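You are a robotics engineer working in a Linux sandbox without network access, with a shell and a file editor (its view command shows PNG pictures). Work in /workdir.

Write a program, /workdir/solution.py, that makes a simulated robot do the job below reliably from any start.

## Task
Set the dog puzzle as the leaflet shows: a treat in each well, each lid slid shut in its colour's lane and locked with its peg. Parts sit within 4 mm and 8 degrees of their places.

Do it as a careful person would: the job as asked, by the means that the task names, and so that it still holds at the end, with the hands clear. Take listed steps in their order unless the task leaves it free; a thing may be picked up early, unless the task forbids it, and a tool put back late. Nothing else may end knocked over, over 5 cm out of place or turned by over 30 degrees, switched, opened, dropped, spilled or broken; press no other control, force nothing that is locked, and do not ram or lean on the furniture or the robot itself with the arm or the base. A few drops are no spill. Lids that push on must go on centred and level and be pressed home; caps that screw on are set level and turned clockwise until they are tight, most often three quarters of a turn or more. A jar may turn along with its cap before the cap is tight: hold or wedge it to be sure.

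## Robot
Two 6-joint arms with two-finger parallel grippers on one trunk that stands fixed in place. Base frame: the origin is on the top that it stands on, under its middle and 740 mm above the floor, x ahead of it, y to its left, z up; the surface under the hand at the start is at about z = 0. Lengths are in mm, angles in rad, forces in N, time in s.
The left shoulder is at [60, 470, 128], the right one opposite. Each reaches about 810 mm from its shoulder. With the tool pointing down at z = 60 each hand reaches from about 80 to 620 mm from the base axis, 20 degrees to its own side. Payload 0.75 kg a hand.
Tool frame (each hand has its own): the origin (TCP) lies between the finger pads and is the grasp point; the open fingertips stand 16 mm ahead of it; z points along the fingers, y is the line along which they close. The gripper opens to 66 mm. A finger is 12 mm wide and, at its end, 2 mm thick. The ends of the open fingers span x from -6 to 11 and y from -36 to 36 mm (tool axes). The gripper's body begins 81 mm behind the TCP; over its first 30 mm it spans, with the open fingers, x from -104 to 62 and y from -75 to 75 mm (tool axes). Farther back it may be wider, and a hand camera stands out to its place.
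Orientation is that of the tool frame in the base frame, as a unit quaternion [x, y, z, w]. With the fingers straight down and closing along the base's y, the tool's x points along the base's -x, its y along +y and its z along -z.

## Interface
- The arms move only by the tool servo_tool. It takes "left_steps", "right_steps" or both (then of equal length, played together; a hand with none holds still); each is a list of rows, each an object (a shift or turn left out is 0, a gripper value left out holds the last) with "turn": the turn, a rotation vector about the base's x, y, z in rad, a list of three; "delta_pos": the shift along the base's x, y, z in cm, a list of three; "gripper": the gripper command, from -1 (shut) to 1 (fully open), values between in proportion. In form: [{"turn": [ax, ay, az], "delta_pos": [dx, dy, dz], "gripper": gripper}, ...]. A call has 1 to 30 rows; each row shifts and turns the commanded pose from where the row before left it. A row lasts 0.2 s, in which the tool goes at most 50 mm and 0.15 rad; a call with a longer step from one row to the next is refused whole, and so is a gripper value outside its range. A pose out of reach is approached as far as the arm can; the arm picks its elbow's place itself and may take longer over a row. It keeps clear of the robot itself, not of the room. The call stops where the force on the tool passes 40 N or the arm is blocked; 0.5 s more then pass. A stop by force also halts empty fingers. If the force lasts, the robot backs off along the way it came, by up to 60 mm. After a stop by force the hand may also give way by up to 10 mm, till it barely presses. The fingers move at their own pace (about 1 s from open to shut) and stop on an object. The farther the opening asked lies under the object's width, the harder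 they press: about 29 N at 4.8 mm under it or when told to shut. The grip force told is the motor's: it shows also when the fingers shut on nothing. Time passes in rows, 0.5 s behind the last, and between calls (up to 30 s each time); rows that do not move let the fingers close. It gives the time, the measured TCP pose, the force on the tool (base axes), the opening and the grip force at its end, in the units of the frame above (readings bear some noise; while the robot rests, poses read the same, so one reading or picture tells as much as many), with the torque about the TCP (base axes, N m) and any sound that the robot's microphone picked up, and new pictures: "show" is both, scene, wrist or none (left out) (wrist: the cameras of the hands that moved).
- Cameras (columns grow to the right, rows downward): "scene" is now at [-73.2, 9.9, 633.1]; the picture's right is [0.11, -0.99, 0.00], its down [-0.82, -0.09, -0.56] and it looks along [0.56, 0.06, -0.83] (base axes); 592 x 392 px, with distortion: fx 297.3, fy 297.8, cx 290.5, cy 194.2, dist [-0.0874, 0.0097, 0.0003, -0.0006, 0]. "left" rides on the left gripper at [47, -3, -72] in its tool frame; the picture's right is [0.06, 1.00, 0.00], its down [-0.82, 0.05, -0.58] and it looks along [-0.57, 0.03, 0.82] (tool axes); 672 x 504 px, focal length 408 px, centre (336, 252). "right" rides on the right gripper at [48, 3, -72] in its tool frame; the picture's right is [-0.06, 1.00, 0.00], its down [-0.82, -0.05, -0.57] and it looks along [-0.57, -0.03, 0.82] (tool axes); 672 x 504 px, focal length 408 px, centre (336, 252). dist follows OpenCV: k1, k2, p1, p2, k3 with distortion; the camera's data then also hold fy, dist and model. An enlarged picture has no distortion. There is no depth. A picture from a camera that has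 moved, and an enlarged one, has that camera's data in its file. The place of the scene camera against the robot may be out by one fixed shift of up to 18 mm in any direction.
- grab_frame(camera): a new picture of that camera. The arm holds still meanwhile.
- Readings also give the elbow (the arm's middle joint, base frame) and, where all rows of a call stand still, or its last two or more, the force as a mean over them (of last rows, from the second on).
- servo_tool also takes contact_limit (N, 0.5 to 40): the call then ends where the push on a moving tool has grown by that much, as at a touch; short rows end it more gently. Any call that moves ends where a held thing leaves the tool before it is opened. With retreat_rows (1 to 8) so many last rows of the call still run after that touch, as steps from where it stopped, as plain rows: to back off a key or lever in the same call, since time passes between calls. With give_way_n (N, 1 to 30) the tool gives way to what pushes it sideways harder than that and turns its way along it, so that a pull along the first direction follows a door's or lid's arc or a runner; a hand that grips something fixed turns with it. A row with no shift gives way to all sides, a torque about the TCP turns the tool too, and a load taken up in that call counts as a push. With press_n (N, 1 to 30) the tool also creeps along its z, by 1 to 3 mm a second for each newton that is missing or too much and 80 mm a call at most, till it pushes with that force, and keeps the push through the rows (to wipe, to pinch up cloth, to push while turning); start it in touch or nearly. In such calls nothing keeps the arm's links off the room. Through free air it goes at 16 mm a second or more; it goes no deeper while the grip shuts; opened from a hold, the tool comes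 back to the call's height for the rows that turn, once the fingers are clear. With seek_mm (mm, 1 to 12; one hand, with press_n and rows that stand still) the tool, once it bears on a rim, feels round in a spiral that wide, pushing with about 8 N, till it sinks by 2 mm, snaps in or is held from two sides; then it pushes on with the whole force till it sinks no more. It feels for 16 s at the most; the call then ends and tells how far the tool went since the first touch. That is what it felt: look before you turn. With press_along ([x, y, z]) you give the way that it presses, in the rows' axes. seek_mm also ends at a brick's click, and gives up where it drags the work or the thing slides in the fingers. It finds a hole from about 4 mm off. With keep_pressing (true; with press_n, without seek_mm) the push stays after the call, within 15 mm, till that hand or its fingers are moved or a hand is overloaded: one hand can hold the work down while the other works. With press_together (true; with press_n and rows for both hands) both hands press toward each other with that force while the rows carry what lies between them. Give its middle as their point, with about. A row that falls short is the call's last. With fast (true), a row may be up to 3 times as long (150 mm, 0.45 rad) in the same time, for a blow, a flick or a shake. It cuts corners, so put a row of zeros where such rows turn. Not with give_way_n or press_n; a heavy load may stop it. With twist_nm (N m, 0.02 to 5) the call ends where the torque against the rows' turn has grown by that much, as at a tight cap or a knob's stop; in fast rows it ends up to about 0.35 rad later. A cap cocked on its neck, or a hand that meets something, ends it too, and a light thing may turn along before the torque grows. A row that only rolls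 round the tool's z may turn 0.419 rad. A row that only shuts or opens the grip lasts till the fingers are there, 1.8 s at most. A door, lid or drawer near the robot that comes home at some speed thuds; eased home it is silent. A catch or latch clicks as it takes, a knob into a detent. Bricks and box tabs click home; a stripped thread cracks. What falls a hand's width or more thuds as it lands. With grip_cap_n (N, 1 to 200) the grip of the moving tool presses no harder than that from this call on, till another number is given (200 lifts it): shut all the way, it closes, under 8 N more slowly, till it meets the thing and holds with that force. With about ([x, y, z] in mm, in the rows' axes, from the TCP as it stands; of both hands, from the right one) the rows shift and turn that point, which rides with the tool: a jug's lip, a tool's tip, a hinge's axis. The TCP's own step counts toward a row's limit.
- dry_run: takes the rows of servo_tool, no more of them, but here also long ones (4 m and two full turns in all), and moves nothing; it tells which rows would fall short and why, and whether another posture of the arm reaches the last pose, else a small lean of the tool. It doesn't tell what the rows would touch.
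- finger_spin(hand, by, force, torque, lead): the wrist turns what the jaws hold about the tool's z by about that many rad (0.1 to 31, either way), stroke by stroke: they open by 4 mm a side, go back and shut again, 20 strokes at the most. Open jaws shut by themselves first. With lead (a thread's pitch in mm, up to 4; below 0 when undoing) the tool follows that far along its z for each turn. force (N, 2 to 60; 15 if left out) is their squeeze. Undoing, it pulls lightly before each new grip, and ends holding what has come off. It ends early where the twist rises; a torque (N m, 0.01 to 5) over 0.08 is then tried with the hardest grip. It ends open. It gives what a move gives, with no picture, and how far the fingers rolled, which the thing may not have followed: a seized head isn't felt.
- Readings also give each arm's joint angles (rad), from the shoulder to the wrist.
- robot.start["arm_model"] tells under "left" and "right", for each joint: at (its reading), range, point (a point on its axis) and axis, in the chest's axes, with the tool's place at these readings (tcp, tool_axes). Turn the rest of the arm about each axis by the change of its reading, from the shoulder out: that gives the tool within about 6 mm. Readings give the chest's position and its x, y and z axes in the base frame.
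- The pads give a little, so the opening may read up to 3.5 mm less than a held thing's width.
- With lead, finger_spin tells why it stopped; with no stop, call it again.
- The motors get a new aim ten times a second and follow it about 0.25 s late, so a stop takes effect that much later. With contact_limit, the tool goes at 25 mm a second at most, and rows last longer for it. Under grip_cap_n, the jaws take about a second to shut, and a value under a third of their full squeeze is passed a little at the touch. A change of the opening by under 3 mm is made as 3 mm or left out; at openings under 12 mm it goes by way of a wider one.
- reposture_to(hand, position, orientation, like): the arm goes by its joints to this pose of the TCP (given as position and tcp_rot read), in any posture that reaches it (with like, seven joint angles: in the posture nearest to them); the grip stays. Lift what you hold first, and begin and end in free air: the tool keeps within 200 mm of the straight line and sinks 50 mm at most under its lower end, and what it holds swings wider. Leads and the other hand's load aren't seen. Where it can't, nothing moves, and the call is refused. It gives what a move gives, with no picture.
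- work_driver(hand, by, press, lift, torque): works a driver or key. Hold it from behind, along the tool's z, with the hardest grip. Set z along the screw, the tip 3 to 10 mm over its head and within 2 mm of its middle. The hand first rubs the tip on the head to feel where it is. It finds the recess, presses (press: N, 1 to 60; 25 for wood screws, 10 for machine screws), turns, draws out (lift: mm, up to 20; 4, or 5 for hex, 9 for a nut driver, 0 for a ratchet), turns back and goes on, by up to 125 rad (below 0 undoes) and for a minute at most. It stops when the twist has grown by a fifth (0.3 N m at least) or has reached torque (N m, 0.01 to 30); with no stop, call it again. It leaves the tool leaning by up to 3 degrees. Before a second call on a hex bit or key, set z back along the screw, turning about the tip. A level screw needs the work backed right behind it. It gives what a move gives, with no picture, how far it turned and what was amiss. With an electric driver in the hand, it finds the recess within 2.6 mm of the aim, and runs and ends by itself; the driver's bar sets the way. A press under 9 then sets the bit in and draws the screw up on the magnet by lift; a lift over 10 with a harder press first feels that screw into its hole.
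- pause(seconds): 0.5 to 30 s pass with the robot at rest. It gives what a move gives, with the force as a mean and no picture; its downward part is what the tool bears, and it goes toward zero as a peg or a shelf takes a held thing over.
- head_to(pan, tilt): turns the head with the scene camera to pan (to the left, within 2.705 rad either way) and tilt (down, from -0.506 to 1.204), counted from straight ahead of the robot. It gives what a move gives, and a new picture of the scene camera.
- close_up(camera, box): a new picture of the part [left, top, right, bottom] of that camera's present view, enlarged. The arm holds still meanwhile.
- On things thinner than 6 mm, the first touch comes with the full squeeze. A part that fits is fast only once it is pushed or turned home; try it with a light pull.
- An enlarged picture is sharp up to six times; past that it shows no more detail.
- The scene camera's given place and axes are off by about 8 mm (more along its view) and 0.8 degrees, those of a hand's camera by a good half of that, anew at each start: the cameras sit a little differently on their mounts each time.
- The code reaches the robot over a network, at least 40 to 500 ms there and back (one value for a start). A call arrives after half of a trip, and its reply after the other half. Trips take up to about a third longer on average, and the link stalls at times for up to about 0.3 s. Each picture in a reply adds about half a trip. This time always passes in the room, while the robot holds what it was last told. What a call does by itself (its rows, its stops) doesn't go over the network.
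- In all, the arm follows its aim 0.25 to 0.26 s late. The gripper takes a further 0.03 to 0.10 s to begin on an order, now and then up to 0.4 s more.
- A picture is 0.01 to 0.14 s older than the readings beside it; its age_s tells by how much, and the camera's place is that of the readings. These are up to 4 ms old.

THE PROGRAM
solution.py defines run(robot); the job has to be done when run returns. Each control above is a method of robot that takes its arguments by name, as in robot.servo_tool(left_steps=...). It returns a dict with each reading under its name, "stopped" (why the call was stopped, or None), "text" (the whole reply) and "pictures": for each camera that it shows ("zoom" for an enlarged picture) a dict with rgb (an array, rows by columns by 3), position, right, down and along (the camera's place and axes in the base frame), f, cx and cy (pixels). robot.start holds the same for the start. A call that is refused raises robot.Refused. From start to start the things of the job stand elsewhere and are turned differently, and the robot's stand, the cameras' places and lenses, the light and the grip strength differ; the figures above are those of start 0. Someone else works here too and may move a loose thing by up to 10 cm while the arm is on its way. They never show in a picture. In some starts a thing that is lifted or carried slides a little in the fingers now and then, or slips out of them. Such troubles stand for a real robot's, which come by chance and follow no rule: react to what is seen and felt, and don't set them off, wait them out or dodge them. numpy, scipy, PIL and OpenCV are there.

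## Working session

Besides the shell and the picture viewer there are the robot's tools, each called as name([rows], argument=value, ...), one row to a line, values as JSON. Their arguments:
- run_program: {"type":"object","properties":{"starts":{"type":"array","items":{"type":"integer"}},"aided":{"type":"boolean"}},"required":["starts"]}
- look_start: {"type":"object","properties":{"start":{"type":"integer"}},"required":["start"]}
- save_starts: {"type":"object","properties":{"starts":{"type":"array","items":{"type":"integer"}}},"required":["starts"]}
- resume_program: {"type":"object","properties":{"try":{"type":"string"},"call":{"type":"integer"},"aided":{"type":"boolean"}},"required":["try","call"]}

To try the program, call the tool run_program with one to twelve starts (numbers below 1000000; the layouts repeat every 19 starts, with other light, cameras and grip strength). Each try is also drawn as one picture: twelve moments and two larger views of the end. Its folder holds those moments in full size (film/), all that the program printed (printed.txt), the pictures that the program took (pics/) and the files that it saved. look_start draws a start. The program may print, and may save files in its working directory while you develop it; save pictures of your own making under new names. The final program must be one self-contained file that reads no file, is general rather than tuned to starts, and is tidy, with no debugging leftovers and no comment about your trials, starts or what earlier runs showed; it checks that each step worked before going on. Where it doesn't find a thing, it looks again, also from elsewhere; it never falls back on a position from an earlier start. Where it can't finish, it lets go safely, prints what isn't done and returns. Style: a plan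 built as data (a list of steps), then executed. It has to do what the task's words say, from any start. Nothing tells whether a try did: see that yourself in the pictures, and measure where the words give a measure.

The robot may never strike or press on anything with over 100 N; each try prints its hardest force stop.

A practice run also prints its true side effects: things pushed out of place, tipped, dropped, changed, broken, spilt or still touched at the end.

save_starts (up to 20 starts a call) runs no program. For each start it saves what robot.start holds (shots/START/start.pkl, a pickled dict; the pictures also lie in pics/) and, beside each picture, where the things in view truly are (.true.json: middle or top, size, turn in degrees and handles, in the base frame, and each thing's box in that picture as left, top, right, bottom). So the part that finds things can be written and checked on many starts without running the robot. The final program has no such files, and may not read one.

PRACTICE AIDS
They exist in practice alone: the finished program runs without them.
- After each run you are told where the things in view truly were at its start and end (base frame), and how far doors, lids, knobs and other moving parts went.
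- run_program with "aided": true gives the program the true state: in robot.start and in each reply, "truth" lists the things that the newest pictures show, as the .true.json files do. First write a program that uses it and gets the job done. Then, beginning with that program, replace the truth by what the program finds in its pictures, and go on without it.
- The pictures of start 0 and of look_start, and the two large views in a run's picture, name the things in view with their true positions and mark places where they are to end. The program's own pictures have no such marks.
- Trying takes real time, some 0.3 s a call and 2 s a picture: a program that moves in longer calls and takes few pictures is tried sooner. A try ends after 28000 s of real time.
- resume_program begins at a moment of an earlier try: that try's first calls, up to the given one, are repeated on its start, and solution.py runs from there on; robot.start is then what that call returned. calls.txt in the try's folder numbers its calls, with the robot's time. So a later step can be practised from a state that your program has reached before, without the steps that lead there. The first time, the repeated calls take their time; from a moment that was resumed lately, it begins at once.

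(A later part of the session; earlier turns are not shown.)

run_program(starts=[0], aided=true)

```text
start 0: the program ran to its end; ended at 4 s after 12 calls; force stops 0; side effects: none; picture: runs/002_start0/film.png
truly, at the start (base frame, mm): dog puzzle board middle [366.0, -55.0, 21.0], turned -100.0 degrees; dog treat middle [376.0, -308.0, 12.0], turned -124.0 degrees; red sliding lid middle [547.0, 329.0, 16.0], turned 119.0 degrees; round peg middle [95.0, -77.0, 26.0], turned -64.0 degrees; dog treat middle [343.0, -358.0, 12.0], turned -124.0 degrees; blue sliding lid middle [135.0, 270.0, 16.0], turned -102.0 degrees; square peg middle [296.0, 231.0, 26.0], turned -22.0 degrees; dog treat middle [426.0, -341.0, 12.0], turned -124.0 degrees; yellow sliding lid middle [178.0, -65.0, 16.0], turned -33.0 degrees; six-sided peg middle [135.0, -152.0, 26.0], turned 75.0 degrees; dog treat middle [392.0, -391.0, 12.0], turned -124.0 degrees; green sliding lid middle [194.0, 104.0, 16.0], turned 29.0 degrees; oval peg middle [386.0, 209.0, 26.0], turned -101.0 degrees; treat dish middle [384.0, -349.0, 4.0], turned -124.0 degrees; leaflet middle [646.0, 12.0, 133.0], turned -97.0 degrees
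truly, at the end (base frame, mm): dog puzzle board middle [366.0, -55.0, 21.0], turned -100.0 degrees; dog treat middle [376.0, -308.0, 12.0], turned -124.0 degrees; red sliding lid middle [547.0, 329.0, 16.0], turned 119.0 degrees; round peg middle [95.0, -77.0, 26.0], turned -64.0 degrees; dog treat middle [343.0, -358.0, 12.0], turned -124.0 degrees; blue sliding lid middle [135.0, 270.0, 16.0], turned -102.0 degrees; square peg middle [296.0, 231.0, 26.0], turned -22.0 degrees; dog treat middle [426.0, -341.0, 12.0], turned -124.0 degrees; yellow sliding lid middle [178.0, -65.0, 16.0], turned -33.0 degrees; six-sided peg middle [135.0, -152.0, 26.0], turned 75.0 degrees; dog treat middle [392.0, -391.0, 12.0], turned -124.0 degrees; green sliding lid middle [194.0, 104.0, 16.0], turned 29.0 degrees; oval peg middle [386.0, 209.0, 26.0], turned -101.0 degrees; treat dish middle [384.0, -349.0, 4.0], turned -124.0 degrees
ay([ 0.1137, -0.9935,  0.    ]), 'down': array([-0.8215, -0.094 , -0.5624]), 'along': array([ 0.5587,  0.0639, -0.8269]), 'f': 1433.3, 'cx': 594.2, 'cy': -126.1, 'age_s': 0.02, 'rgb': (393, 592, 3)}
{'stopped': None, 'text': 'left hand would fall short: row 1, 2 (row 1: the arm is stretched; short by 138.0 mm and 0.0 rad; no clear posture reaches the last pose from here)', 'left hand would fall short': 'row 1, 2 (row 1: the arm is stretched; short by 138.0 mm and 0.0 rad; no clear posture reaches the last pose from here)', 'truth': [{'name': 'dog puzzle board', 'centre': [366.0, -55.0, 21.0], 'size': [312.0, 184.0, 42.0], 'yaw': -100.0, 'tilt': 0, 'foot_top_z': [0.0, 42.0]}, {'name': 'dog treat', 'centre': [376.0, -308.0, 12.0], 'size': [26.0, 26.0, 16.0], 'yaw': -124.0, 'tilt': 0, 'foot_top_z': [4.0, 20.0]}, {'name': 'red sliding lid', 'centre': [547.0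, 329.0, 16.0], 'size': [50.0, 60.0, 31.0], 'yaw': 119.0, 'tilt': 0, 'foot_top_z': [0.0, 31.0]}, {'name': 'round peg', 'centre': [95.0, -77.0, 26.0], 'size': [24.0, 24.0, 52.0], 'yaw': -64.0, 'tilt': 0, 'foot_top_z': [0.0, 52.0]}, {'name': 'dog treat', 'centre': [343.0, -358.0, 12.0], 'size': [26.0, 26.0, 16.0], 'yaw': -124.0, 'tilt': 0, 'foot_top_z': [4.0, 20.0]}, {'name': 'blue sliding lid', 'centre': [135.0, 270.0, 16.0], 'size': [50.0, 60.0, 31.0], 'yaw': -102.0, 'tilt': 0, 'foot_top_z': [0.0, 31.0]}, {'name': 'square peg', 'centre': [296.0, 231.0, 26.0], 'size': [22.0, 22.0, 52.0], 'yaw': -22.0, 'tilt': 0, 'foot_top_z': [0.0, 52.0]}, {'name': 'dog treat', 'centre': [426.0, -341.0, 12.0], 'size': [26.0, 26.0, 16.0], 'yaw': -124.0, 'tilt': 0, 'foot_top_z': [4.0, 20.0]}, {'name': 'yellow sliding lid', 'centre': [178.0, -65.0, 16.0], 'size': [50.0, 60.0, 31.0], 'yaw': -33.0, 'tilt': 0, 'foot_top_z': [0.0, 31.0]}, {'name': 'six-sided peg', 'centre': [135.0, -152.0, 26.0], 'size': [23.0, 27.0, 52.0], 'yaw': 75.0, 'tilt': 0, 'foot_top_z': [0.0, 52.0]}, {'name': 'dog treat', 'centre': [392.0, -391.0, 12.0], 'size': [26.0, 26.0, 16.0], 'yaw': -124.0, 'tilt': 0, 'foot_top_z': [4.0, 20.0]}, {'name': 'green sliding lid', 'centre': [194.0, 104.0, 16.0], 'size': [50.0, 60.0, 31.0], 'yaw': 29.0, 'tilt': 0, 'foot_top_z': [0.0, 31.0]}, {'name': 'oval peg', 'centre': [386.0, 209.0, 26.0], 'size': [31.0, 17.0, 52.0], 'yaw': -101.0, 'tilt': 0, 'foot_top_z': [0.0, 52.0]}, {'name': 'treat dish', 'centre': [384.0, -349.0, 4.0], 'size': [140.0, 140.0, 8.0], 'yaw': -124.0, 'tilt': 0, 'foot_top_z': [0.0, 8.0]}], 'pictures': {}}
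```

```bash
cd /workdir && ls -R runs | head -60; cut -c1-900 runs/002_start0/printed.txt | head -40; cat runs/002_start0/calls.txt | cut -c1-200
```

```text
runs:
002_start0

runs/002_start0:
calls.txt
film
film.png
out.pkl
pics
printed.txt
solution.py

runs/002_start0/film:
00_0s.png
01_0s.png
02_0s.png
03_2s.png
04_2s.png
05_2s.png
06_2s.png
07_2s.png
08_2s.png
09_4s.png
10_4s.png
11_4s.png

runs/002_start0/pics:
000_left.json
000_left.png
000_right.json
000_right.png
000_scene.json
000_scene.png
001_scene.json
001_scene.png
002_zoom.json
002_zoom.png
003_zoom.json
003_zoom.png
004_zoom.json
004_zoom.png
005_zoom.json
005_zoom.png
006_zoom.json
006_zoom.png
007_zoom.json
007_zoom.png
008_zoom.json
008_zoom.png
009_zoom.json
009_zoom.png
010_zoom.json
010_zoom.png
011_zoom.json
011_zoom.png
dict_keys(['stopped', 'text', 't', 'left_position', 'left_tcp_rot', 'left_contact_force', 'left_moment', 'left_gripper_width', 'left_gripper_force', 'left_joint angles', 'left_elbow', 'right_position', 'right_tcp_rot', 'right_contact_force', 'right_moment', 'right_gripper_width', 'right_gripper_force', 'right_joint angles', 'right_elbow', 'chest position', 'chest axes', 'head pan, tilt', 'truth', 'pictures', 'arm_model'])
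['Refused', 'start']
[{'name': 'dog puzzle board', 'centre': [366.0, -55.0, 21.0], 'size': [312.0, 184.0, 42.0], 'yaw': -100.0, 'tilt': 0, 'foot_top_z': [0.0, 42.0]}, {'name': 'dog treat', 'centre': [376.0, -308.0, 12.0], 'size': [26.0, 26.0, 16.0], 'yaw': -124.0, 'tilt': 0, 'foot_top_z': [4.0, 20.0]}, {'name': 'red sliding lid', 'centre': [547.0, 329.0, 16.0], 'size': [50.0, 60.0, 31.0], 'yaw': 119.0, 'tilt': 0, 'foot_top_z': [0.0, 31.0]}, {'name': 'round peg', 'centre': [95.0, -77.0, 26.0], 'size': [24.0, 24.0, 52.0], 'yaw': -64.0, 'tilt': 0, 'foot_top_z': [0.0, 52.0]}, {'name': 'dog treat', 'centre': [343.0, -358.0, 12.0], 'size': [26.0, 26.0, 16.0], 'yaw': -124.0, 'tilt': 0, 'foot_top_z': [4.0, 20.0]}, {'name': 'blue sliding lid', 'centre': [135.0, 270.0, 16.0], 'size': [50.0, 60.0, 31.0], 'yaw': -102.0, 'tilt': 0, 'foot_top_z': [0.0, 31.0]}, {'name': 'square peg', 'centre': [296.0, 231.0, 26.0], 'size':
t: 2.4
left_position: [327.3, 449.5, 294.5]
left_tcp_rot: [0.001, 1.0, 0.001, -0.009]
left_contact_force: [6.1, -0.6, 2.9]
left_moment: [-0.04, -0.08, 0.1]
left_gripper_width: 66.0
left_gripper_force: 0.1
left_joint angles: [0.077, -0.269, 0.0, 1.634, 0.0, 1.794, 0.073]
left_elbow: [37.9, 472.1, 433.0]
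right_position: [333.4, -434.4, 270.2]
right_tcp_rot: [-0.002, 1.0, -0.001, -0.005]
right_contact_force: [6.4, 2.6, 3.9]
right_moment: [0.03, -0.04, -0.09]
right_gripper_width: 66.0
right_gripper_force: 0.1
right_joint angles: [0.131, -0.26, 0.0, 1.709, -0.002, 1.705, 0.126]
right_elbow: [40.0, -473.1, 433.0]
left joints allow a turn about the tool's z of: [2.967, -2.967]
right joints allow a turn about the tool's z of: [2.793, -3.142]
chest position: [0.2, -0.1, 128.0]
chest axes: [[1.0, 0.0, 0.0], [0.0, 1.0, 0.0], [0.0, 0.0, 1.0]]
head pan, tilt: [0.113, 0.974]
{'stopped': None, 't': 2.4, 'left_position': [327.3, 449.5, 294.5], 'left_tcp_rot': [0.001, 1.0, 0.001, -0.009], 'left_contact_force': [6.1, -0.6, 2.9], 'left_moment': [-0.04, -0.08, 0.1], 'left_gripper_width': 66.0, 'left_gripper_force': 0.1, 'left_joint angles': [0.077, -0.269, 0.0, 1.634, 0.0, 1.794, 0.073], 'left_elbow': [37.9, 472.1, 433.0], 'right_position': [333.4, -434.4, 270.2], 'right_tcp_rot': [-0.002, 1.0, -0.001, -0.005], 'right_contact_force': [6.4, 2.6, 3.9], 'right_moment': [0.03, -0.04, -0.09], 'right_gripper_width': 66.0, 'right_gripper_force': 0.1, 'right_joint angles': [0.131, -0.26, 0.0, 1.709, -0.002, 1.705, 0.126], 'right_elbow': [40.0, -473.1, 433.0], "left joints allow a turn about the tool's z of": [2.967, -2.967], "right joints allow a turn about the tool's z of": [2.793, -3.142], 'chest position': [0.2, -0.1, 128.0], 'chest axes': [[1.0, 0.0, 0.0], [0.0, 1.0, 
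2.44 times; it has an f, cx and cy of its own
{'position': array([-73.3,   9.9, 633.1]), 'right': array([ 0.1137, -0.9935,  0.    ]), 'down': array([-0.8215, -0.094 , -0.5624]), 'along': array([ 0.5587,  0.0639, -0.8269]), 'f': 726.7, 'cx': 179.2, 'cy': 476.2, 'age_s': 0.042, 'rgb': (393, 592, 3)}
4.57 times; it has an f, cx and cy of its own
{'position': array([-73.3,   9.9, 633.1]), 'right': array([ 0.1137, -0.9935,  0.    ]), 'down': array([-0.8215, -0.094 , -0.5624]), 'along': array([ 0.5587,  0.0639, -0.8269]), 'f': 1358.9, 'cx': 297.8, 'cy': 873.5, 'age_s': 0.052, 'rgb': (393, 592, 3)}
4.44 times; it has an f, cx and cy of its own
{'position': array([-73.3,   9.9, 633.1]), 'right': array([ 0.1137, -0.9935,  0.    ]), 'down': array([-0.8215, -0.094 , -0.5624]), 'along': array([ 0.5587,  0.0639, -0.8269]), 'f': 1319.4, 'cx': -119.5, 'cy': 814.1, 'age_s': 0.029, 'rgb': (393, 592, 3)}
4.78 times; it has an f, cx and cy of its own
{'position': array([-73.3,   9.9, 633.1]), 'right': array([ 0.1137, -0.9935,  0.    ]), 'down': array([-0.8215, -0.094 , -0.5624]), 'along': array([ 0.5587,  0.0639, -0.8269]), 'f': 1420.5, 'cx': 298.2, 'cy': 603.5, 'age_s': 0.049, 'rgb': (393, 592, 3)}
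4.69 times; it has an f, cx and cy of its own
{'position': array([-73.3,   9.9, 633.1]), 'right': array([ 0.1137, -0.9935,  0.    ]), 'down': array([-0.8215, -0.094 , -0.5624]), 'along': array([ 0.5587,  0.0639, -0.8269]), 'f': 1393.0, 'cx': -135.3, 'cy': 552.9, 'age_s': 0.026, 'rgb': (393, 592, 3)}
3.50 times; it has an f, cx and cy of its own
{'position': array([-73.3,   9.9, 633.1]), 'right': array([ 0.1137, -0.9935,  0.    ]), 'down': array([-0.8215, -0.094 , -0.5624]), 'along': array([ 0.5587,  0.0639, -0.8269]), 'f': 1040.9, 'cx': 117.8, 'cy': 211.4, 'age_s': 0.046, 'rgb': (393, 592, 3)}
4.87 times; it has an f, cx and cy of its own
{'position': array([-73.3,   9.9, 633.1]), 'right': array([ 0.1137, -0.9935,  0.    ]), 'down': array([-0.8215, -0.094 , -0.5624]), 'along': array([ 0.5587,  0.0639, -0.8269]), 'f': 1449.1, 'cx': 175.0, 'cy': 265.9, 'age_s': 0.023, 'rgb': (393, 592, 3)}
1 2.4 s servo_tool
2 2.5 s close_up
3 2.6 s close_up
4 2.7 s close_up
5 2.8 s close_up
6 2.9 s close_up
7 3.1 s close_up
8 3.2 s close_up
9 3.3 s close_up
10 3.4 s close_up
11 3.5 s close_up
12 3.6 s dry_run
```

```bash
cd /workdir && cat > dev/mont.py <<'E'
import sys,numpy as np
from PIL import Image
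def mont(files,out,cols=3,scale=1.0):
    ims=[Image.open(f).convert('RGB') if isinstance(f,str) else Image.fromarray(f) for f in files]
    ims=[i.resize((int(i.width*scale),int(i.height*scale)),Image.LANCZOS) for i in ims]
    w=max(i.width for i in ims);h=max(i.height for i in ims)
    rows=(len(ims)+cols-1)//cols
    M=Image.new('RGB',(w*cols,h*rows))
    for k,i in enumerate(ims): M.paste(i,((k%cols)*w,(k//cols)*h))
    M.save(out)
if __name__=='__main__':
    mont(sys.argv[4:],sys.argv[1],int(sys.argv[2]),float(sys.argv[3]))
E
python3 dev/mont.py dev/m.png 3 1 runs/002_start0/pics/00[3-6]_zoom.png runs/002_start0/pics/00[7-9]_zoom.png runs/002_start0/pics/01[01]_zoom.png
```

```text
(no output)
```

View /workdir/dev/m.png

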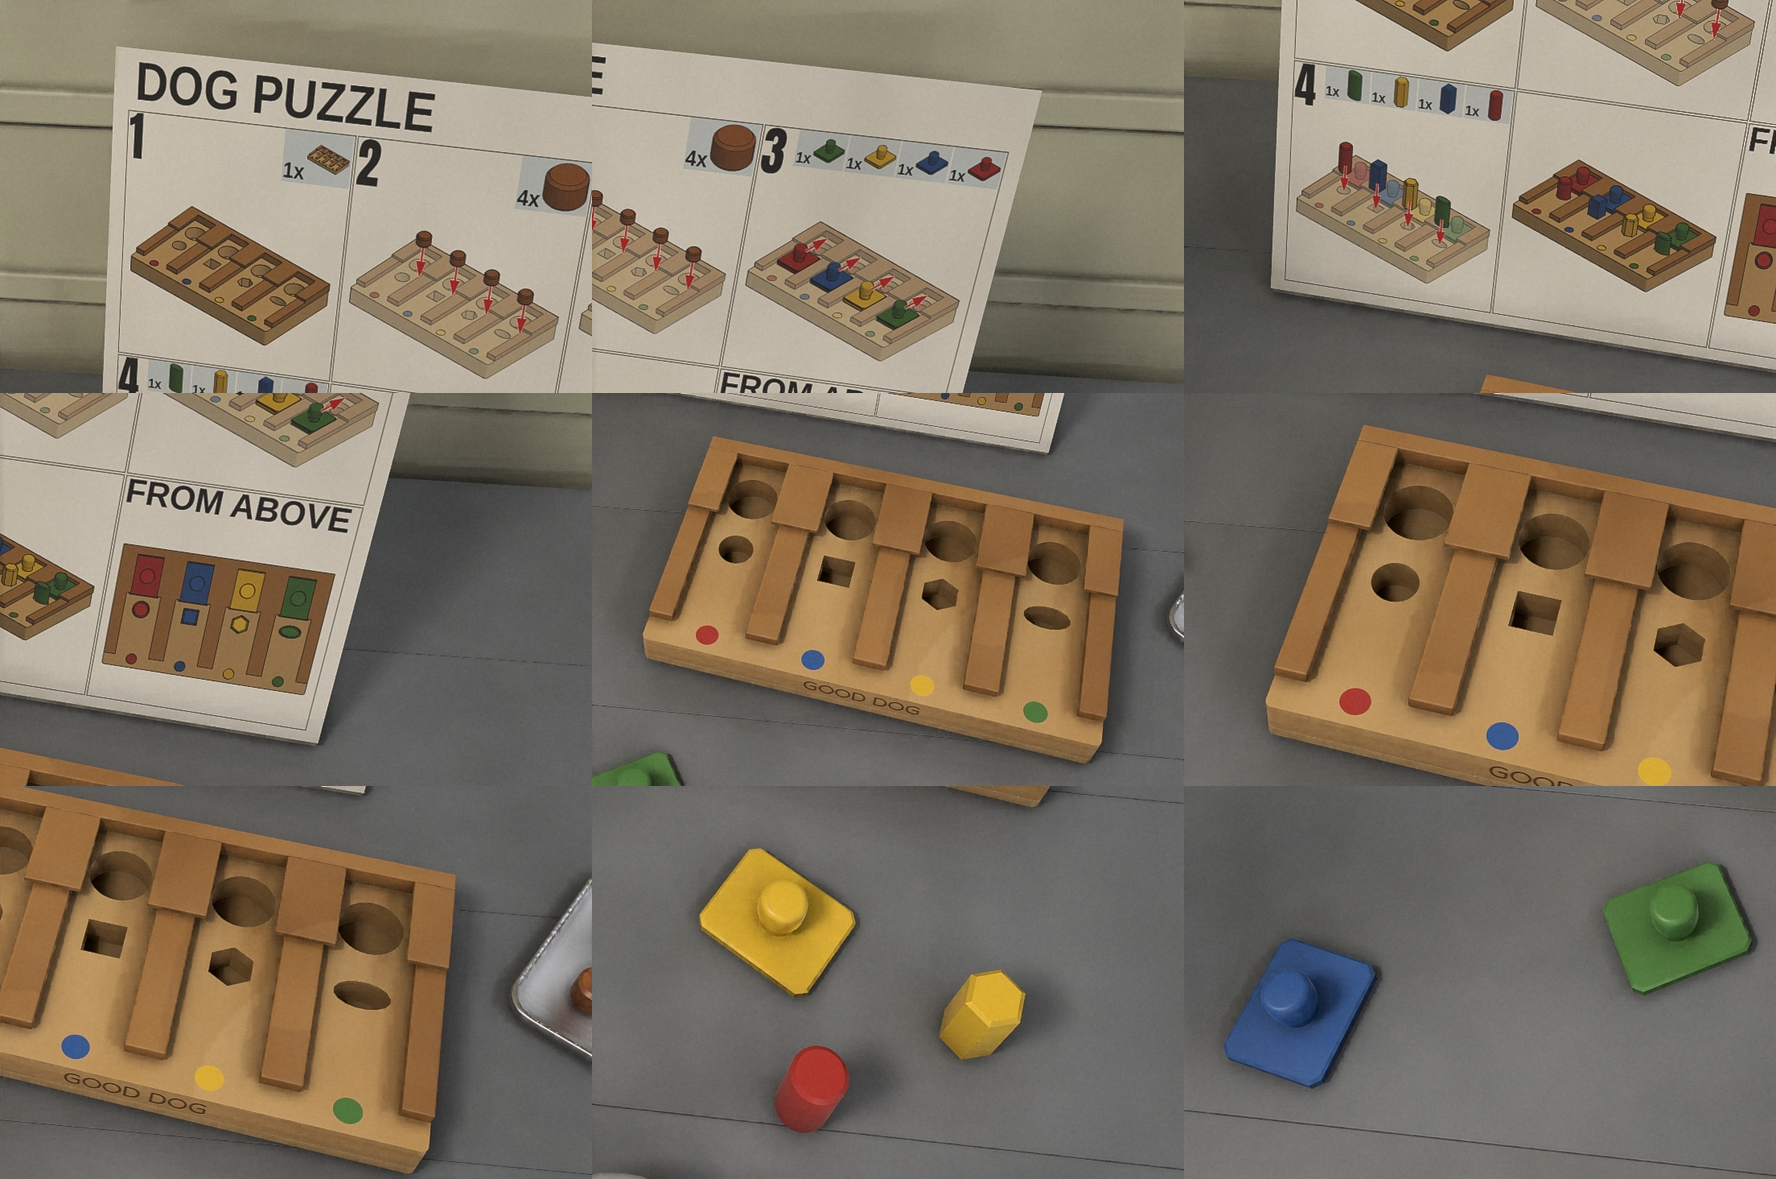

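```bash
cd /workdir
cat > solution.py <<'E'
import numpy as np, pickle
from scipy.spatial.transform import Rotation as Ro
LOG=[]
class W:
    def __init__(s,r): s.r=r; s.last=r.start; LOG.append(('start',{},s.strip(r.start)))
    def strip(s,o): return o
    def call(s,name,**k):
        o=getattr(s.r,name)(**k); LOG.append((name,k,s.strip(o)))
        if 'left_position' in o: s.last=o
        return o
    def pose(s,h): return np.array(s.last[h+'_position']),Ro.from_quat(s.last[h+'_tcp_rot']).as_matrix()
    def go(s,h,p,R,**k):
        p0,R0=s.pose(h); d=np.array(p)-p0; w=Ro.from_matrix(R@R0.T).as_rotvec()
        n=int(max(np.linalg.norm(d)/35,np.linalg.norm(w)/0.13))+1
        return s.call('servo_tool',**{h+'_steps':[{'delta_pos':list(d/n/10),'turn':list(w/n)}]*n},**k)
    def rel(s,h,d=(0,0,0),w=(0,0,0),g=None,n=1,**k):
        row={'delta_pos':[x/10/n for x in d],'turn':[x/n for x in w]}
        if g is not None: row['gripper']=g
        o=s.call('servo_tool',**{h+'_steps':[row]*n},**k)
        print(d,w,g,o['t'],o[h+'_position'],o[h+'_tcp_rot'],o[h+'_joint angles'],o[h+'_contact_force'],o[h+'_gripper_width'],o['stopped'])
        return o
D=np.diag([-1.,1,-1])
def ori(yaw,lean=0): return Ro.from_euler('z',yaw,degrees=True).as_matrix()@Ro.from_euler('y',-lean,degrees=True).as_matrix()@D
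def run(robot):
    w=W(robot)
    w.go('left',[330,450,280],D,show='wrist')
    h='right'
    w.go(h,[380,-120,130],D,show='both')
    for i in range(2): w.rel(h)
    for ax in range(3):
        for sgn in (1,-1):
            for i in range(8):
                d=[0,0,0]; d[ax]=sgn*1.0; w.rel(h,d)
    for d in (4,4,4,-4,-4,-4,10,-10): w.rel(h,[d,0,0])
    for d in (4,4,4,-4,-4,-4,10,-10): w.rel(h,[0,0,d])
    for sgn in (1,-1):
        for i in range(5): w.rel(h,w=[0,0,sgn*0.01])
    for sgn in (1,-1):
        for i in range(5): w.rel(h,w=[sgn*0.01,0,0])
    o=w.call('pause',seconds=5); print(o['right_position'],o['right_contact_force'])
    for g in (0.4,-0.2,-0.6,-1,1): w.rel(h,g=g,show='wrist')
    for p,yaw,lean in (([380,-120,90],-10,0),([400,-80,200],-10,0),([330,-80,200],-10,-25),([360,-70,160],80,0),([360,-70,110],80,20),([340,-100,160],170,0),([360,-100,200],80,-20),([360,-140,160],-10,0),([360,-160,160],-100,0)):
        w.go(h,p,ori(yaw,lean),show='both'); print(p,yaw,lean,w.pose(h)[0],w.last['right_joint angles'],w.last['stopped'])
    pickle.dump(LOG,open('log.pkl','wb'))
E
```

```text
(no output)
```

run_program(starts=[0], aided=true)

```text
start 0: the program ran to its end; ended at 104 s after 103 calls; force stops 0; side effects: none; picture: runs/003_start0/film.png
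truly, at the start (base frame, mm): dog puzzle board middle [366.0, -55.0, 21.0], turned -100.0 degrees; dog treat middle [376.0, -308.0, 12.0], turned -124.0 degrees; red sliding lid middle [547.0, 329.0, 16.0], turned 119.0 degrees; round peg middle [95.0, -77.0, 26.0], turned -64.0 degrees; dog treat middle [343.0, -358.0, 12.0], turned -124.0 degrees; blue sliding lid middle [135.0, 270.0, 16.0], turned -102.0 degrees; square peg middle [296.0, 231.0, 26.0], turned -22.0 degrees; dog treat middle [426.0, -341.0, 12.0], turned -124.0 degrees; yellow sliding lid middle [178.0, -65.0, 16.0], turned -33.0 degrees; six-sided peg middle [135.0, -152.0, 26.0], turned 75.0 degrees; dog treat middle [392.0, -391.0, 12.0], turned -124.0 degrees; green sliding lid middle [194.0, 104.0, 16.0], turned 29.0 degrees; oval peg middle [386.0, 209.0, 26.0], turned -101.0 degrees; treat dish middle [384.0, -349.0, 4.0], turned -124.0 degrees; leaflet middle [646.0, 12.0, 133.0], turned -97.0 degrees
truly, at the end (base frame, mm): dog puzzle board middle [429.0, -83.0, 21.0], turned -101.0 degrees; dog treat middle [376.0, -308.0, 12.0], turned -124.0 degrees; red sliding lid middle [547.0, 329.0, 16.0], turned 119.0 degrees; round peg middle [95.0, -77.0, 26.0], turned -64.0 degrees; dog treat middle [343.0, -358.0, 12.0], turned -124.0 degrees; blue sliding lid middle [135.0, 270.0, 16.0], turned -102.0 degrees; square peg middle [296.0, 231.0, 26.0], turned -22.0 degrees; dog treat middle [426.0, -341.0, 12.0], turned -124.0 degrees; yellow sliding lid middle [178.0, -65.0, 16.0], turned -33.0 degrees; six-sided peg middle [135.0, -152.0, 26.0], turned 75.0 degrees; dog treat middle [392.0, -391.0, 12.0], turned -124.0 degrees; green sliding lid middle [194.0, 104.0, 16.0], turned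 29.0 degrees; oval peg middle [386.0, 209.0, 26.0], turned -101.0 degrees; treat dish middle [384.0, -349.0, 4.0], turned -124.0 degrees; leaflet middle [646.0, 12.0, 133.0], turned -97.0 degrees
66.0 None
(0, 0, 0) [-0.01, 0, 0] None 67.7 [377.7, -119.8, 123.6] [-0.002, 1.0, 0.018, -0.003] [0.822, 0.41, 0.0, 1.351, 0.03, 1.361, 0.812] [6.2, 6.9, -0.5] 66.0 None
(0, 0, 0) [-0.01, 0, 0] None 68.5 [376.0, -122.2, 123.7] [-0.002, 1.0, 0.011, -0.008] [0.822, 0.41, 0.0, 1.349, 0.03, 1.377, 0.812] [-2.9, -1.2, -4.3] 66.0 None
(0, 0, 0) [-0.01, 0, 0] None 69.3 [377.3, -123.0, 125.2] [0.001, 1.0, 0.009, -0.005] [0.822, 0.41, 0.0, 1.344, 0.021, 1.382, 0.819] [-4.1, -3.4, -2.2] 66.0 None
(0, 0, 0) [-0.01, 0, 0] None 70.0 [378.8, -124.2, 128.3] [0.002, 1.0, 0.004, -0.003] [0.822, 0.41, 0.0, 1.333, 0.01, 1.396, 0.822] [-5.8, -6.5, -2.7] 66.0 None
(0, 0, 0) [-0.01, 0, 0] None 70.8 [379.1, -123.9, 130.7] [0.002, 1.0, 0.001, -0.003] [0.824, 0.414, 0.0, 1.319, 0.007, 1.41, 0.826] [-7.2, -8.5, -2.5] 66.0 None
[379.4, -123.3, 131.0] [-4.4, -6.9, -0.6]
(0, 0, 0) (0, 0, 0) 0.4 77.4 [379.7, -122.9, 130.9] [0.002, 1.0, 0.003, -0.001] [0.824, 0.415, 0.0, 1.316, 0.005, 1.408, 0.826] [-0.3, -2.6, -0.2] 45.9 None
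(0, 0, 0) (0, 0, 0) -0.2 78.4 [379.6, -123.3, 130.8] [0.003, 1.0, 0.0, -0.001] [0.826, 0.415, 0.0, 1.316, 0.002, 1.412, 0.829] [-6.2, -7.1, -1.7] 26.1 None
(0, 0, 0) (0, 0, 0) -0.6 79.4 [379.8, -122.9, 130.8] [0.003, 1.0, 0.001, 0.0] [0.826, 0.415, 0.0, 1.316, 0.002, 1.408, 0.829] [-1.1, -2.1, 0.7] 12.9 None
(0, 0, 0) (0, 0, 0) -1 80.4 [380.3, -122.2, 130.6] [0.003, 1.0, 0.003, 0.002] [0.826, 0.415, 0.0, 1.316, 0.002, 1.405, 0.831] [2.2, 1.5, 2.7] 0.0 None
(0, 0, 0) (0, 0, 0) 1 82.1 [379.1, -122.3, 130.5] [0.002, 1.0, 0.003, -0.001] [0.826, 0.415, 0.0, 1.316, 0.005, 1.408, 0.827] [-0.6, -0.1, 0.6] 66.0 None
[380, -120, 90] -10 0 [ 381.6 -120.1   95.7] [0.831, 0.45, 0.0, 1.381, -0.007, 1.307, 1.0] None
[400, -80, 200] -10 0 [401.1 -82.1 191.5] [0.852, 0.623, 0.0, 0.768, -0.003, 1.761, 1.023] None
[330, -80, 200] -10 -25 [328.1 -74.  197.2] [0.827, 0.62, 0.0, 0.815, 0.389, 1.936, 1.107] None
[360, -70, 160] 80 0 [363.  -73.5 156.4] [0.906, 0.552, 0.0, 1.007, 0.033, 1.628, -0.482] None
[360, -70, 110] 80 20 [355.1 -68.4 111.1] [0.869, 0.328, 0.0, 1.56, 0.208, 0.958, -0.634] None
[340, -100, 160] 170 0 [ 342.7 -102.5  167.8] [0.895, 0.389, 0.0, 1.234, 0.045, 1.545, -2.058] None
[360, -100, 200] 80 -20 [356.8 -97.1 201.9] [0.967, 0.777, 0.0, 0.497, -0.202, 2.189, -0.557] None
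[360, -140, 160] -10 0 [ 360.1 -138.5  154.1] [0.836, 0.34, 0.0, 1.354, -0.002, 1.48, 1.011] None
[360, -160, 160] -100 0 [ 359.9 -159.9  161.2] [0.817, 0.281, 0.0, 1.422, -0.03, 1.47, 2.562] None
```

```bash
cd /workdir; head -82 runs/003_start0/printed.txt | sed 's/(0, 0, 0) None//; s/66.0 None//; s/, /,/g'; python3 -c "
import pickle
L=pickle.load(open('runs/003_start0/log.pkl','rb'))
last=None
for i,(n,k,o) in enumerate(L):
    b=[t for t in o.get('truth',[]) if 'board' in t['name']]
    if b and b[0]['centre']!=last: last=b[0]['centre']; print(i,o['t'],last)
"
```

```text
(0,0,0)  4.5 [378.3,-120.4,137.4] [0.002,1.0,0.004,0.005] [0.833,0.407,0.0,1.309,0.0,1.414,0.836] [0.2,0.6,2.4] 
(0,0,0)  5.2 [378.2,-120.5,137.1] [0.002,1.0,0.004,0.004] [0.833,0.407,0.0,1.309,0.0,1.414,0.836] [-0.6,2.0,3.3] 
[1.0,0,0]  6.0 [378.5,-120.3,135.7] [0.001,1.0,0.004,0.004] [0.833,0.408,0.0,1.311,0.0,1.41,0.833] [-0.7,0.8,3.3] 
[1.0,0,0]  6.8 [378.7,-120.4,132.5] [0.001,1.0,0.002,0.003] [0.833,0.415,0.0,1.311,0.0,1.41,0.833] [-5.9,-4.0,-0.6] 
[1.0,0,0]  7.6 [379.5,-121.2,132.6] [0.001,1.0,0.002,0.003] [0.829,0.415,0.0,1.309,0.0,1.41,0.831] [-6.0,-4.1,-0.9] 
[1.0,0,0]  8.3 [379.6,-121.7,132.0] [0.001,1.0,0.0,0.001] [0.829,0.417,0.0,1.309,0.0,1.414,0.829] [-7.7,-7.2,-2.5] 
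[1.0,0,0]  9.1 [379.8,-121.7,131.5] [0.001,1.0,0.0,0.001] [0.829,0.419,0.0,1.307,0.0,1.414,0.829] [-7.3,-7.9,-1.8] 
[1.0,0,0]  9.9 [380.8,-120.7,131.3] [0.001,1.0,0.0,0.001] [0.827,0.424,0.0,1.302,0.0,1.415,0.829] [-8.7,-7.2,-2.1] 
[1.0,0,0]  10.7 [382.1,-121.6,130.9] [0.001,1.0,0.0,0.001] [0.826,0.426,0.0,1.3,0.0,1.417,0.826] [-8.0,-7.1,-2.3] 
[1.0,0,0]  11.5 [382.6,-120.9,131.5] [0.001,1.0,0.0,0.001] [0.826,0.428,0.0,1.295,0.0,1.419,0.826] [-8.4,-7.3,-2.3] 
[-1.0,0,0]  12.2 [382.7,-120.8,131.6] [0.001,1.0,0.0,0.001] [0.826,0.428,0.0,1.293,0.0,1.419,0.826] [-8.2,-7.1,-1.3] 
[-1.0,0,0]  13.0 [382.8,-120.8,131.6] [0.001,1.0,0.0,0.001] [0.824,0.428,0.0,1.293,-0.002,1.419,0.826] [-4.7,-4.4,-0.3] 
[-1.0,0,0]  13.8 [383.4,-120.5,131.3] [0.001,1.0,0.001,0.002] [0.824,0.428,0.0,1.295,-0.002,1.415,0.826] [1.5,1.7,0.9] 
[-1.0,0,0]  14.6 [383.2,-120.8,130.4] [0.001,1.0,0.001,0.002] [0.824,0.428,0.0,1.299,-0.002,1.414,0.826] [4.3,4.2,3.1] 
[-1.0,0,0]  15.4 [382.9,-121.3,129.5] [0.001,1.0,0.0,0.001] [0.824,0.428,0.0,1.3,-0.002,1.412,0.826] [3.7,4.7,2.8] 
[-1.0,0,0]  16.1 [382.8,-121.4,129.4] [0.001,1.0,0.0,0.001] [0.824,0.428,0.0,1.3,-0.002,1.412,0.826] [4.4,3.8,1.5] 
[-1.0,0,0]  16.9 [382.4,-121.9,128.1] [0.001,1.0,-0.001,0.0] [0.824,0.428,0.0,1.306,-0.002,1.41,0.826] [6.9,5.5,1.9] 
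[-1.0,0,0]  17.7 [381.8,-122.3,127.2] [0.002,1.0,-0.001,0.0] [0.824,0.428,0.0,1.309,-0.002,1.407,0.827] [6.8,4.7,1.2] 
[0,1.0,0]  18.5 [381.2,-121.7,126.9] [0.002,1.0,-0.002,0.0] [0.826,0.428,0.0,1.309,-0.002,1.408,0.829] [3.4,2.1,-0.9] 
[0,1.0,0]  19.2 [380.6,-121.0,127.1] [0.002,1.0,-0.002,0.0] [0.827,0.428,0.0,1.309,-0.002,1.408,0.831] [3.6,1.7,-1.0] 
[0,1.0,0]  20.0 [379.7,-120.8,127.1] [0.002,1.0,-0.003,-0.001] [0.831,0.428,0.0,1.309,-0.002,1.41,0.833] [-2.9,-3.0,-1.4] 
[0,1.0,0]  20.8 [379.5,-120.8,127.3] [0.002,1.0,-0.003,-0.001] [0.831,0.428,0.0,1.309,-0.002,1.412,0.833] [-3.4,-5.4,-2.6] 
[0,1.0,0]  21.6 [379.0,-119.9,128.7] [0.001,1.0,-0.003,-0.001] [0.833,0.428,0.0,1.304,-0.002,1.415,0.834] [-4.4,-6.6,-2.9] 
[0,1.0,0]  22.4 [379.5,-118.8,130.1] [0.002,1.0,-0.001,0.0] [0.833,0.428,0.0,1.299,-0.002,1.417,0.834] [-6.0,-8.2,-2.4] 
[0,1.0,0]  23.1 [379.3,-117.7,131.2] [0.001,1.0,0.0,0.001] [0.834,0.428,0.0,1.295,-0.002,1.419,0.836] [-5.8,-8.4,-2.5] 
[0,1.0,0]  23.9 [380.1,-116.9,131.6] [0.002,1.0,0.0,0.001] [0.834,0.431,0.0,1.288,-0.002,1.421,0.838] [-6.1,-7.9,-2.6] 
[0,-1.0,0]  24.7 [380.1,-116.7,131.6] [0.002,1.0,0.0,0.002] [0.836,0.431,0.0,1.288,-0.002,1.421,0.838] [-2.0,-3.9,-0.1] 
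[0,-1.0,0]  25.5 [380.6,-116.2,131.5] [0.002,1.0,0.001,0.002] [0.836,0.431,0.0,1.288,-0.002,1.419,0.838] [3.2,1.6,2.2] 
[0,-1.0,0]  26.3 [380.1,-116.7,130.7] [0.002,1.0,0.001,0.002] [0.836,0.431,0.0,1.292,-0.002,1.415,0.838] [4.4,3.2,2.8] 
[0,-1.0,0]  27.0 [380.0,-116.8,130.5] [0.002,1.0,0.001,0.002] [0.836,0.431,0.0,1.292,-0.002,1.415,0.838] [3.5,3.5,2.6] 
[0,-1.0,0]  27.8 [379.2,-117.5,128.7] [0.002,1.0,-0.001,0.0] [0.836,0.431,0.0,1.299,-0.002,1.414,0.838] [5.1,5.2,2.9] 
[0,-1.0,0]  28.6 [379.0,-117.9,127.8] [0.002,1.0,-0.002,0.0] [0.836,0.431,0.0,1.3,-0.002,1.412,0.838] [6.4,6.5,2.8] 
[0,-1.0,0]  29.4 [378.2,-118.6,126.5] [0.002,1.0,-0.003,-0.002] [0.836,0.431,0.0,1.306,-0.002,1.412,0.838] [6.9,7.7,0.3] 
[0,-1.0,0]  30.2 [378.0,-119.0,125.7] [0.001,1.0,-0.003,-0.002] [0.836,0.431,0.0,1.309,-0.002,1.41,0.838] [6.9,8.1,1.2] 
[0,0,1.0]  30.9 [377.4,-119.7,125.6] [0.0,1.0,-0.004,-0.003] [0.836,0.431,0.0,1.309,-0.002,1.414,0.836] [3.2,3.6,-2.0] 
[0,0,1.0]  31.7 [377.1,-120.1,125.8] [0.0,1.0,-0.005,-0.004] [0.836,0.431,0.0,1.309,-0.002,1.417,0.836] [2.6,4.9,-2.3] 
[0,0,1.0]  32.5 [377.1,-120.2,125.9] [0.001,1.0,-0.005,-0.004] [0.834,0.429,0.0,1.309,-0.002,1.417,0.836] [4.7,6.1,-1.8] 
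[0,0,1.0]  33.3 [376.9,-120.4,126.3] [0.001,1.0,-0.006,-0.004] [0.834,0.429,0.0,1.309,-0.002,1.419,0.836] [2.1,4.2,-2.7] 
[0,0,1.0]  34.0 [376.2,-121.1,126.5] [0.001,1.0,-0.008,-0.006] [0.834,0.429,0.0,1.309,-0.002,1.424,0.836] [0.5,2.0,-2.9] 
[0,0,1.0]  34.8 [376.1,-121.1,126.7] [0.001,1.0,-0.008,-0.006] [0.834,0.429,0.0,1.307,-0.002,1.424,0.836] [0.7,2.2,-3.2] 
[0,0,1.0]  35.6 [375.8,-121.8,126.7] [0.001,1.0,-0.009,-0.007] [0.834,0.429,0.0,1.307,-0.002,1.428,0.836] [0.0,0.7,-4.8] 
[0,0,1.0]  36.4 [376.3,-121.3,128.4] [0.001,1.0,-0.008,-0.006] [0.834,0.429,0.0,1.304,-0.002,1.431,0.834] [-0.6,0.9,-4.2] 
[0,0,-1.0]  37.2 [376.4,-121.3,128.7] [0.001,1.0,-0.008,-0.006] [0.834,0.429,0.0,1.302,-0.002,1.431,0.834] [-0.5,0.8,-4.5] 
[0,0,-1.0]  37.9 [376.6,-121.1,128.9] [0.001,1.0,-0.007,-0.005] [0.834,0.428,0.0,1.302,-0.002,1.429,0.834] [0.5,1.1,-3.4] 
[0,0,-1.0]  38.7 [377.6,-120.1,128.8] [0.001,1.0,-0.005,-0.004] [0.834,0.428,0.0,1.302,-0.002,1.424,0.834] [4.7,5.2,-0.7] 
[0,0,-1.0]  39.5 [378.1,-119.6,128.9] [0.001,1.0,-0.003,-0.002] [0.834,0.428,0.0,1.302,-0.002,1.421,0.834] [5.6,7.6,1.2] 
[0,0,-1.0]  40.3 [378.1,-119.7,128.9] [0.001,1.0,-0.003,-0.002] [0.834,0.428,0.0,1.304,-0.002,1.419,0.834] [6.3,6.8,0.5] 
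[0,0,-1.0]  41.0 [378.2,-119.5,128.3] [0.001,1.0,-0.003,-0.001] [0.834,0.428,0.0,1.307,-0.002,1.414,0.834] [6.7,8.0,1.2] 
[0,0,-1.0]  41.8 [378.5,-119.3,128.3] [0.001,1.0,-0.002,0.0] [0.834,0.426,0.0,1.307,-0.002,1.412,0.834] [4.7,7.4,1.2] 
[0,0,-1.0]  42.6 [378.7,-119.2,128.1] [0.001,1.0,-0.001,0.0] [0.834,0.426,0.0,1.307,-0.002,1.41,0.834] [5.7,6.6,1.4] 
[4,0,0]  43.4 [380.0,-120.2,128.3] [0.001,1.0,-0.001,0.0] [0.831,0.426,0.0,1.307,-0.002,1.41,0.831] [-2.0,-2.0,-0.3] 
[4,0,0]  44.2 [383.4,-122.0,130.6] [0.001,1.0,0.0,0.001] [0.824,0.428,0.0,1.299,-0.002,1.415,0.824] [-8.7,-7.4,-2.6] 
[4,0,0]  44.9 [387.8,-121.3,130.0] [0.001,1.0,0.0,0.001] [0.817,0.44,0.0,1.279,-0.002,1.421,0.819] [-8.2,-8.5,-2.5] 
[-4,0,0]  45.7 [388.2,-120.9,130.0] [0.001,1.0,0.001,0.002] [0.817,0.44,0.0,1.279,-0.002,1.419,0.819] [3.5,3.9,2.7] 
[-4,0,0]  46.5 [386.1,-122.9,125.2] [0.002,1.0,-0.003,-0.002] [0.817,0.44,0.0,1.295,-0.002,1.414,0.82] [7.8,6.9,-0.1] 
[-4,0,0]  47.3 [381.5,-122.0,123.2] [0.001,1.0,-0.005,-0.003] [0.826,0.436,0.0,1.311,-0.002,1.408,0.827] [8.2,9.3,0.8] 
[10,0,0]  48.1 [385.1,-121.7,128.6] [0.001,1.0,-0.002,0.0] [0.82,0.436,0.0,1.292,-0.002,1.417,0.82] [-7.0,-6.5,-1.8] 
[-10,0,0]  48.8 [382.6,-123.2,123.4] [0.002,1.0,-0.004,-0.003] [0.822,0.435,0.0,1.311,-0.002,1.408,0.826] [8.7,8.9,0.2] 
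[0,0,4]  49.6 [380.8,-124.1,124.9] [0.002,1.0,-0.007,-0.005] [0.824,0.433,0.0,1.309,-0.002,1.417,0.826] [4.0,3.6,-2.7] 
[0,0,4]  50.4 [379.9,-124.9,127.8] [0.002,1.0,-0.009,-0.007] [0.824,0.429,0.0,1.304,-0.002,1.431,0.827] [0.1,-0.1,-5.8] 
[0,0,4]  51.2 [379.9,-124.8,131.0] [0.002,1.0,-0.009,-0.007] [0.824,0.428,0.0,1.295,-0.002,1.443,0.827] [0.8,0.2,-5.1] 
[0,0,-4]  52.0 [380.6,-123.8,131.5] [0.002,1.0,-0.006,-0.004] [0.824,0.428,0.0,1.295,-0.002,1.435,0.827] [3.5,2.8,-1.4] 
[0,0,-4]  52.7 [381.8,-122.8,130.2] [0.002,1.0,-0.003,-0.002] [0.824,0.426,0.0,1.3,-0.002,1.422,0.827] [7.9,5.9,0.6] 
[0,0,-4]  53.5 [381.7,-121.5,129.0] [0.002,1.0,-0.001,0.001] [0.826,0.426,0.0,1.306,-0.002,1.412,0.829] [5.6,5.2,1.5] 
[0,0,10]  54.3 [379.2,-124.1,130.3] [0.002,1.0,-0.009,-0.006] [0.826,0.426,0.0,1.299,-0.002,1.438,0.829] [-0.2,-0.9,-4.6] 
[0,0,-10]  55.1 [380.8,-122.3,127.4] [0.002,1.0,-0.002,-0.001] [0.826,0.426,0.0,1.311,-0.002,1.408,0.829] [7.3,6.1,1.9] 
(0,0,0) [0,0,0.01] None 55.8 [380.4,-122.7,127.2] [0.002,1.0,-0.003,-0.002] [0.826,0.426,0.0,1.312,-0.002,1.41,0.829] [1.0,0.4,-1.5] 
(0,0,0) [0,0,0.01] None 56.6 [379.9,-121.7,126.9] [-0.004,1.0,-0.001,-0.003] [0.827,0.426,0.0,1.312,0.003,1.408,0.815] [5.0,4.9,1.6] 
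(0,0,0) [0,0,0.01] None 57.4 [379.5,-122.1,127.0] [-0.01,1.0,-0.002,-0.004] [0.827,0.426,0.0,1.312,0.003,1.412,0.805] [1.7,1.4,-0.8] 
(0,0,0) [0,0,0.01] None 58.2 [380.3,-122.5,127.2] [-0.013,1.0,-0.002,-0.002] [0.827,0.426,0.0,1.312,0.0,1.412,0.799] [2.9,2.9,0.0] 
(0,0,0) [0,0,0.01] None 59.0 [379.2,-121.8,127.3] [-0.021,1.0,-0.001,-0.003] [0.827,0.426,0.0,1.312,0.005,1.412,0.784] [1.9,2.2,0.3] 
(0,0,0) [0,0,-0.01] None 59.7 [379.3,-121.7,127.3] [-0.021,1.0,-0.001,-0.003] [0.827,0.426,0.0,1.312,0.005,1.41,0.784] [4.0,4.0,0.8] 
(0,0,0) [0,0,-0.01] None 60.5 [379.9,-122.0,127.0] [-0.016,1.0,-0.001,-0.003] [0.827,0.426,0.0,1.312,0.002,1.41,0.794] [3.7,2.4,-0.9] 
(0,0,0) [0,0,-0.01] None 61.3 [379.4,-122.5,127.1] [-0.013,1.0,-0.003,-0.004] [0.827,0.426,0.0,1.312,0.002,1.414,0.799] [-0.5,-1.3,-1.5] 
(0,0,0) [0,0,-0.01] None 62.1 [380.0,-121.9,126.6] [-0.006,1.0,-0.001,-0.002] [0.827,0.424,0.0,1.314,0.002,1.407,0.813] [3.9,3.5,-0.3] 
(0,0,0) [0,0,-0.01] None 62.9 [379.4,-122.5,126.7] [-0.003,1.0,-0.003,-0.004] [0.827,0.424,0.0,1.314,0.002,1.412,0.82] [1.3,1.2,-0.7] 
(0,0,0) [0.01,0,0] None 63.8 [379.3,-120.9,126.6] [-0.001,1.0,0.002,-0.003] [0.827,0.424,0.0,1.316,0.007,1.403,0.824] [4.0,5.2,-0.2] 
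(0,0,0) [0.01,0,0] None 64.6 [378.8,-119.6,123.7] [0.0,1.0,0.006,-0.003] [0.827,0.424,0.0,1.326,0.014,1.388,0.824] [8.5,9.8,0.8] 
(0,0,0) [0.01,0,0] None 65.4 [378.1,-118.6,123.9] [0.0,1.0,0.01,-0.003] [0.827,0.421,0.0,1.332,0.019,1.379,0.822] [8.7,10.0,0.5] 
(0,0,0) [0.01,0,0] None 66.2 [377.8,-119.0,123.3] [-0.002,1.0,0.015,-0.003] [0.824,0.414,0.0,1.344,0.026,1.367,0.817] [8.1,9.2,-0.3] 
(0,0,0) [0.01,0,0] None 66.9 [378.2,-118.6,123.5] [-0.002,1.0,0.019,-0.004] [0.822,0.412,0.0,1.347,0.033,1.36,0.81] [8.4,9.3,0.9] 
(0,0,0) [-0.01,0,0] None 67.7 [377.7,-119.8,123.6] [-0.002,1.0,0.018,-0.003] [0.822,0.41,0.0,1.351,0.03,1.361,0.812] [6.2,6.9,-0.5] 
0 0.0 [366.0, -55.0, 21.0]
96 84.6 [429.0, -83.0, 21.0]
```

```bash
cd /workdir && ls runs/003_start0/pics | grep png | tr '\n' ' '; python3 dev/mont.py dev/m.png 3 0.9 $(ls runs/003_start0/pics/*_right.png | sed -n '2,3p;5,6p;8,9p')
```

```text
000_left.png 000_right.png 000_scene.png 001_left.png 002_right.png 002_scene.png 103_right.png 104_right.png 105_right.png 106_right.png 107_right.png 109_right.png 109_scene.png 110_right.png 110_scene.png 111_right.png 111_scene.png 112_right.png 112_scene.png 113_right.png 113_scene.png 114_right.png 114_scene.png 115_right.png 115_scene.png 116_right.png 116_scene.png 117_right.png 117_scene.png 
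```

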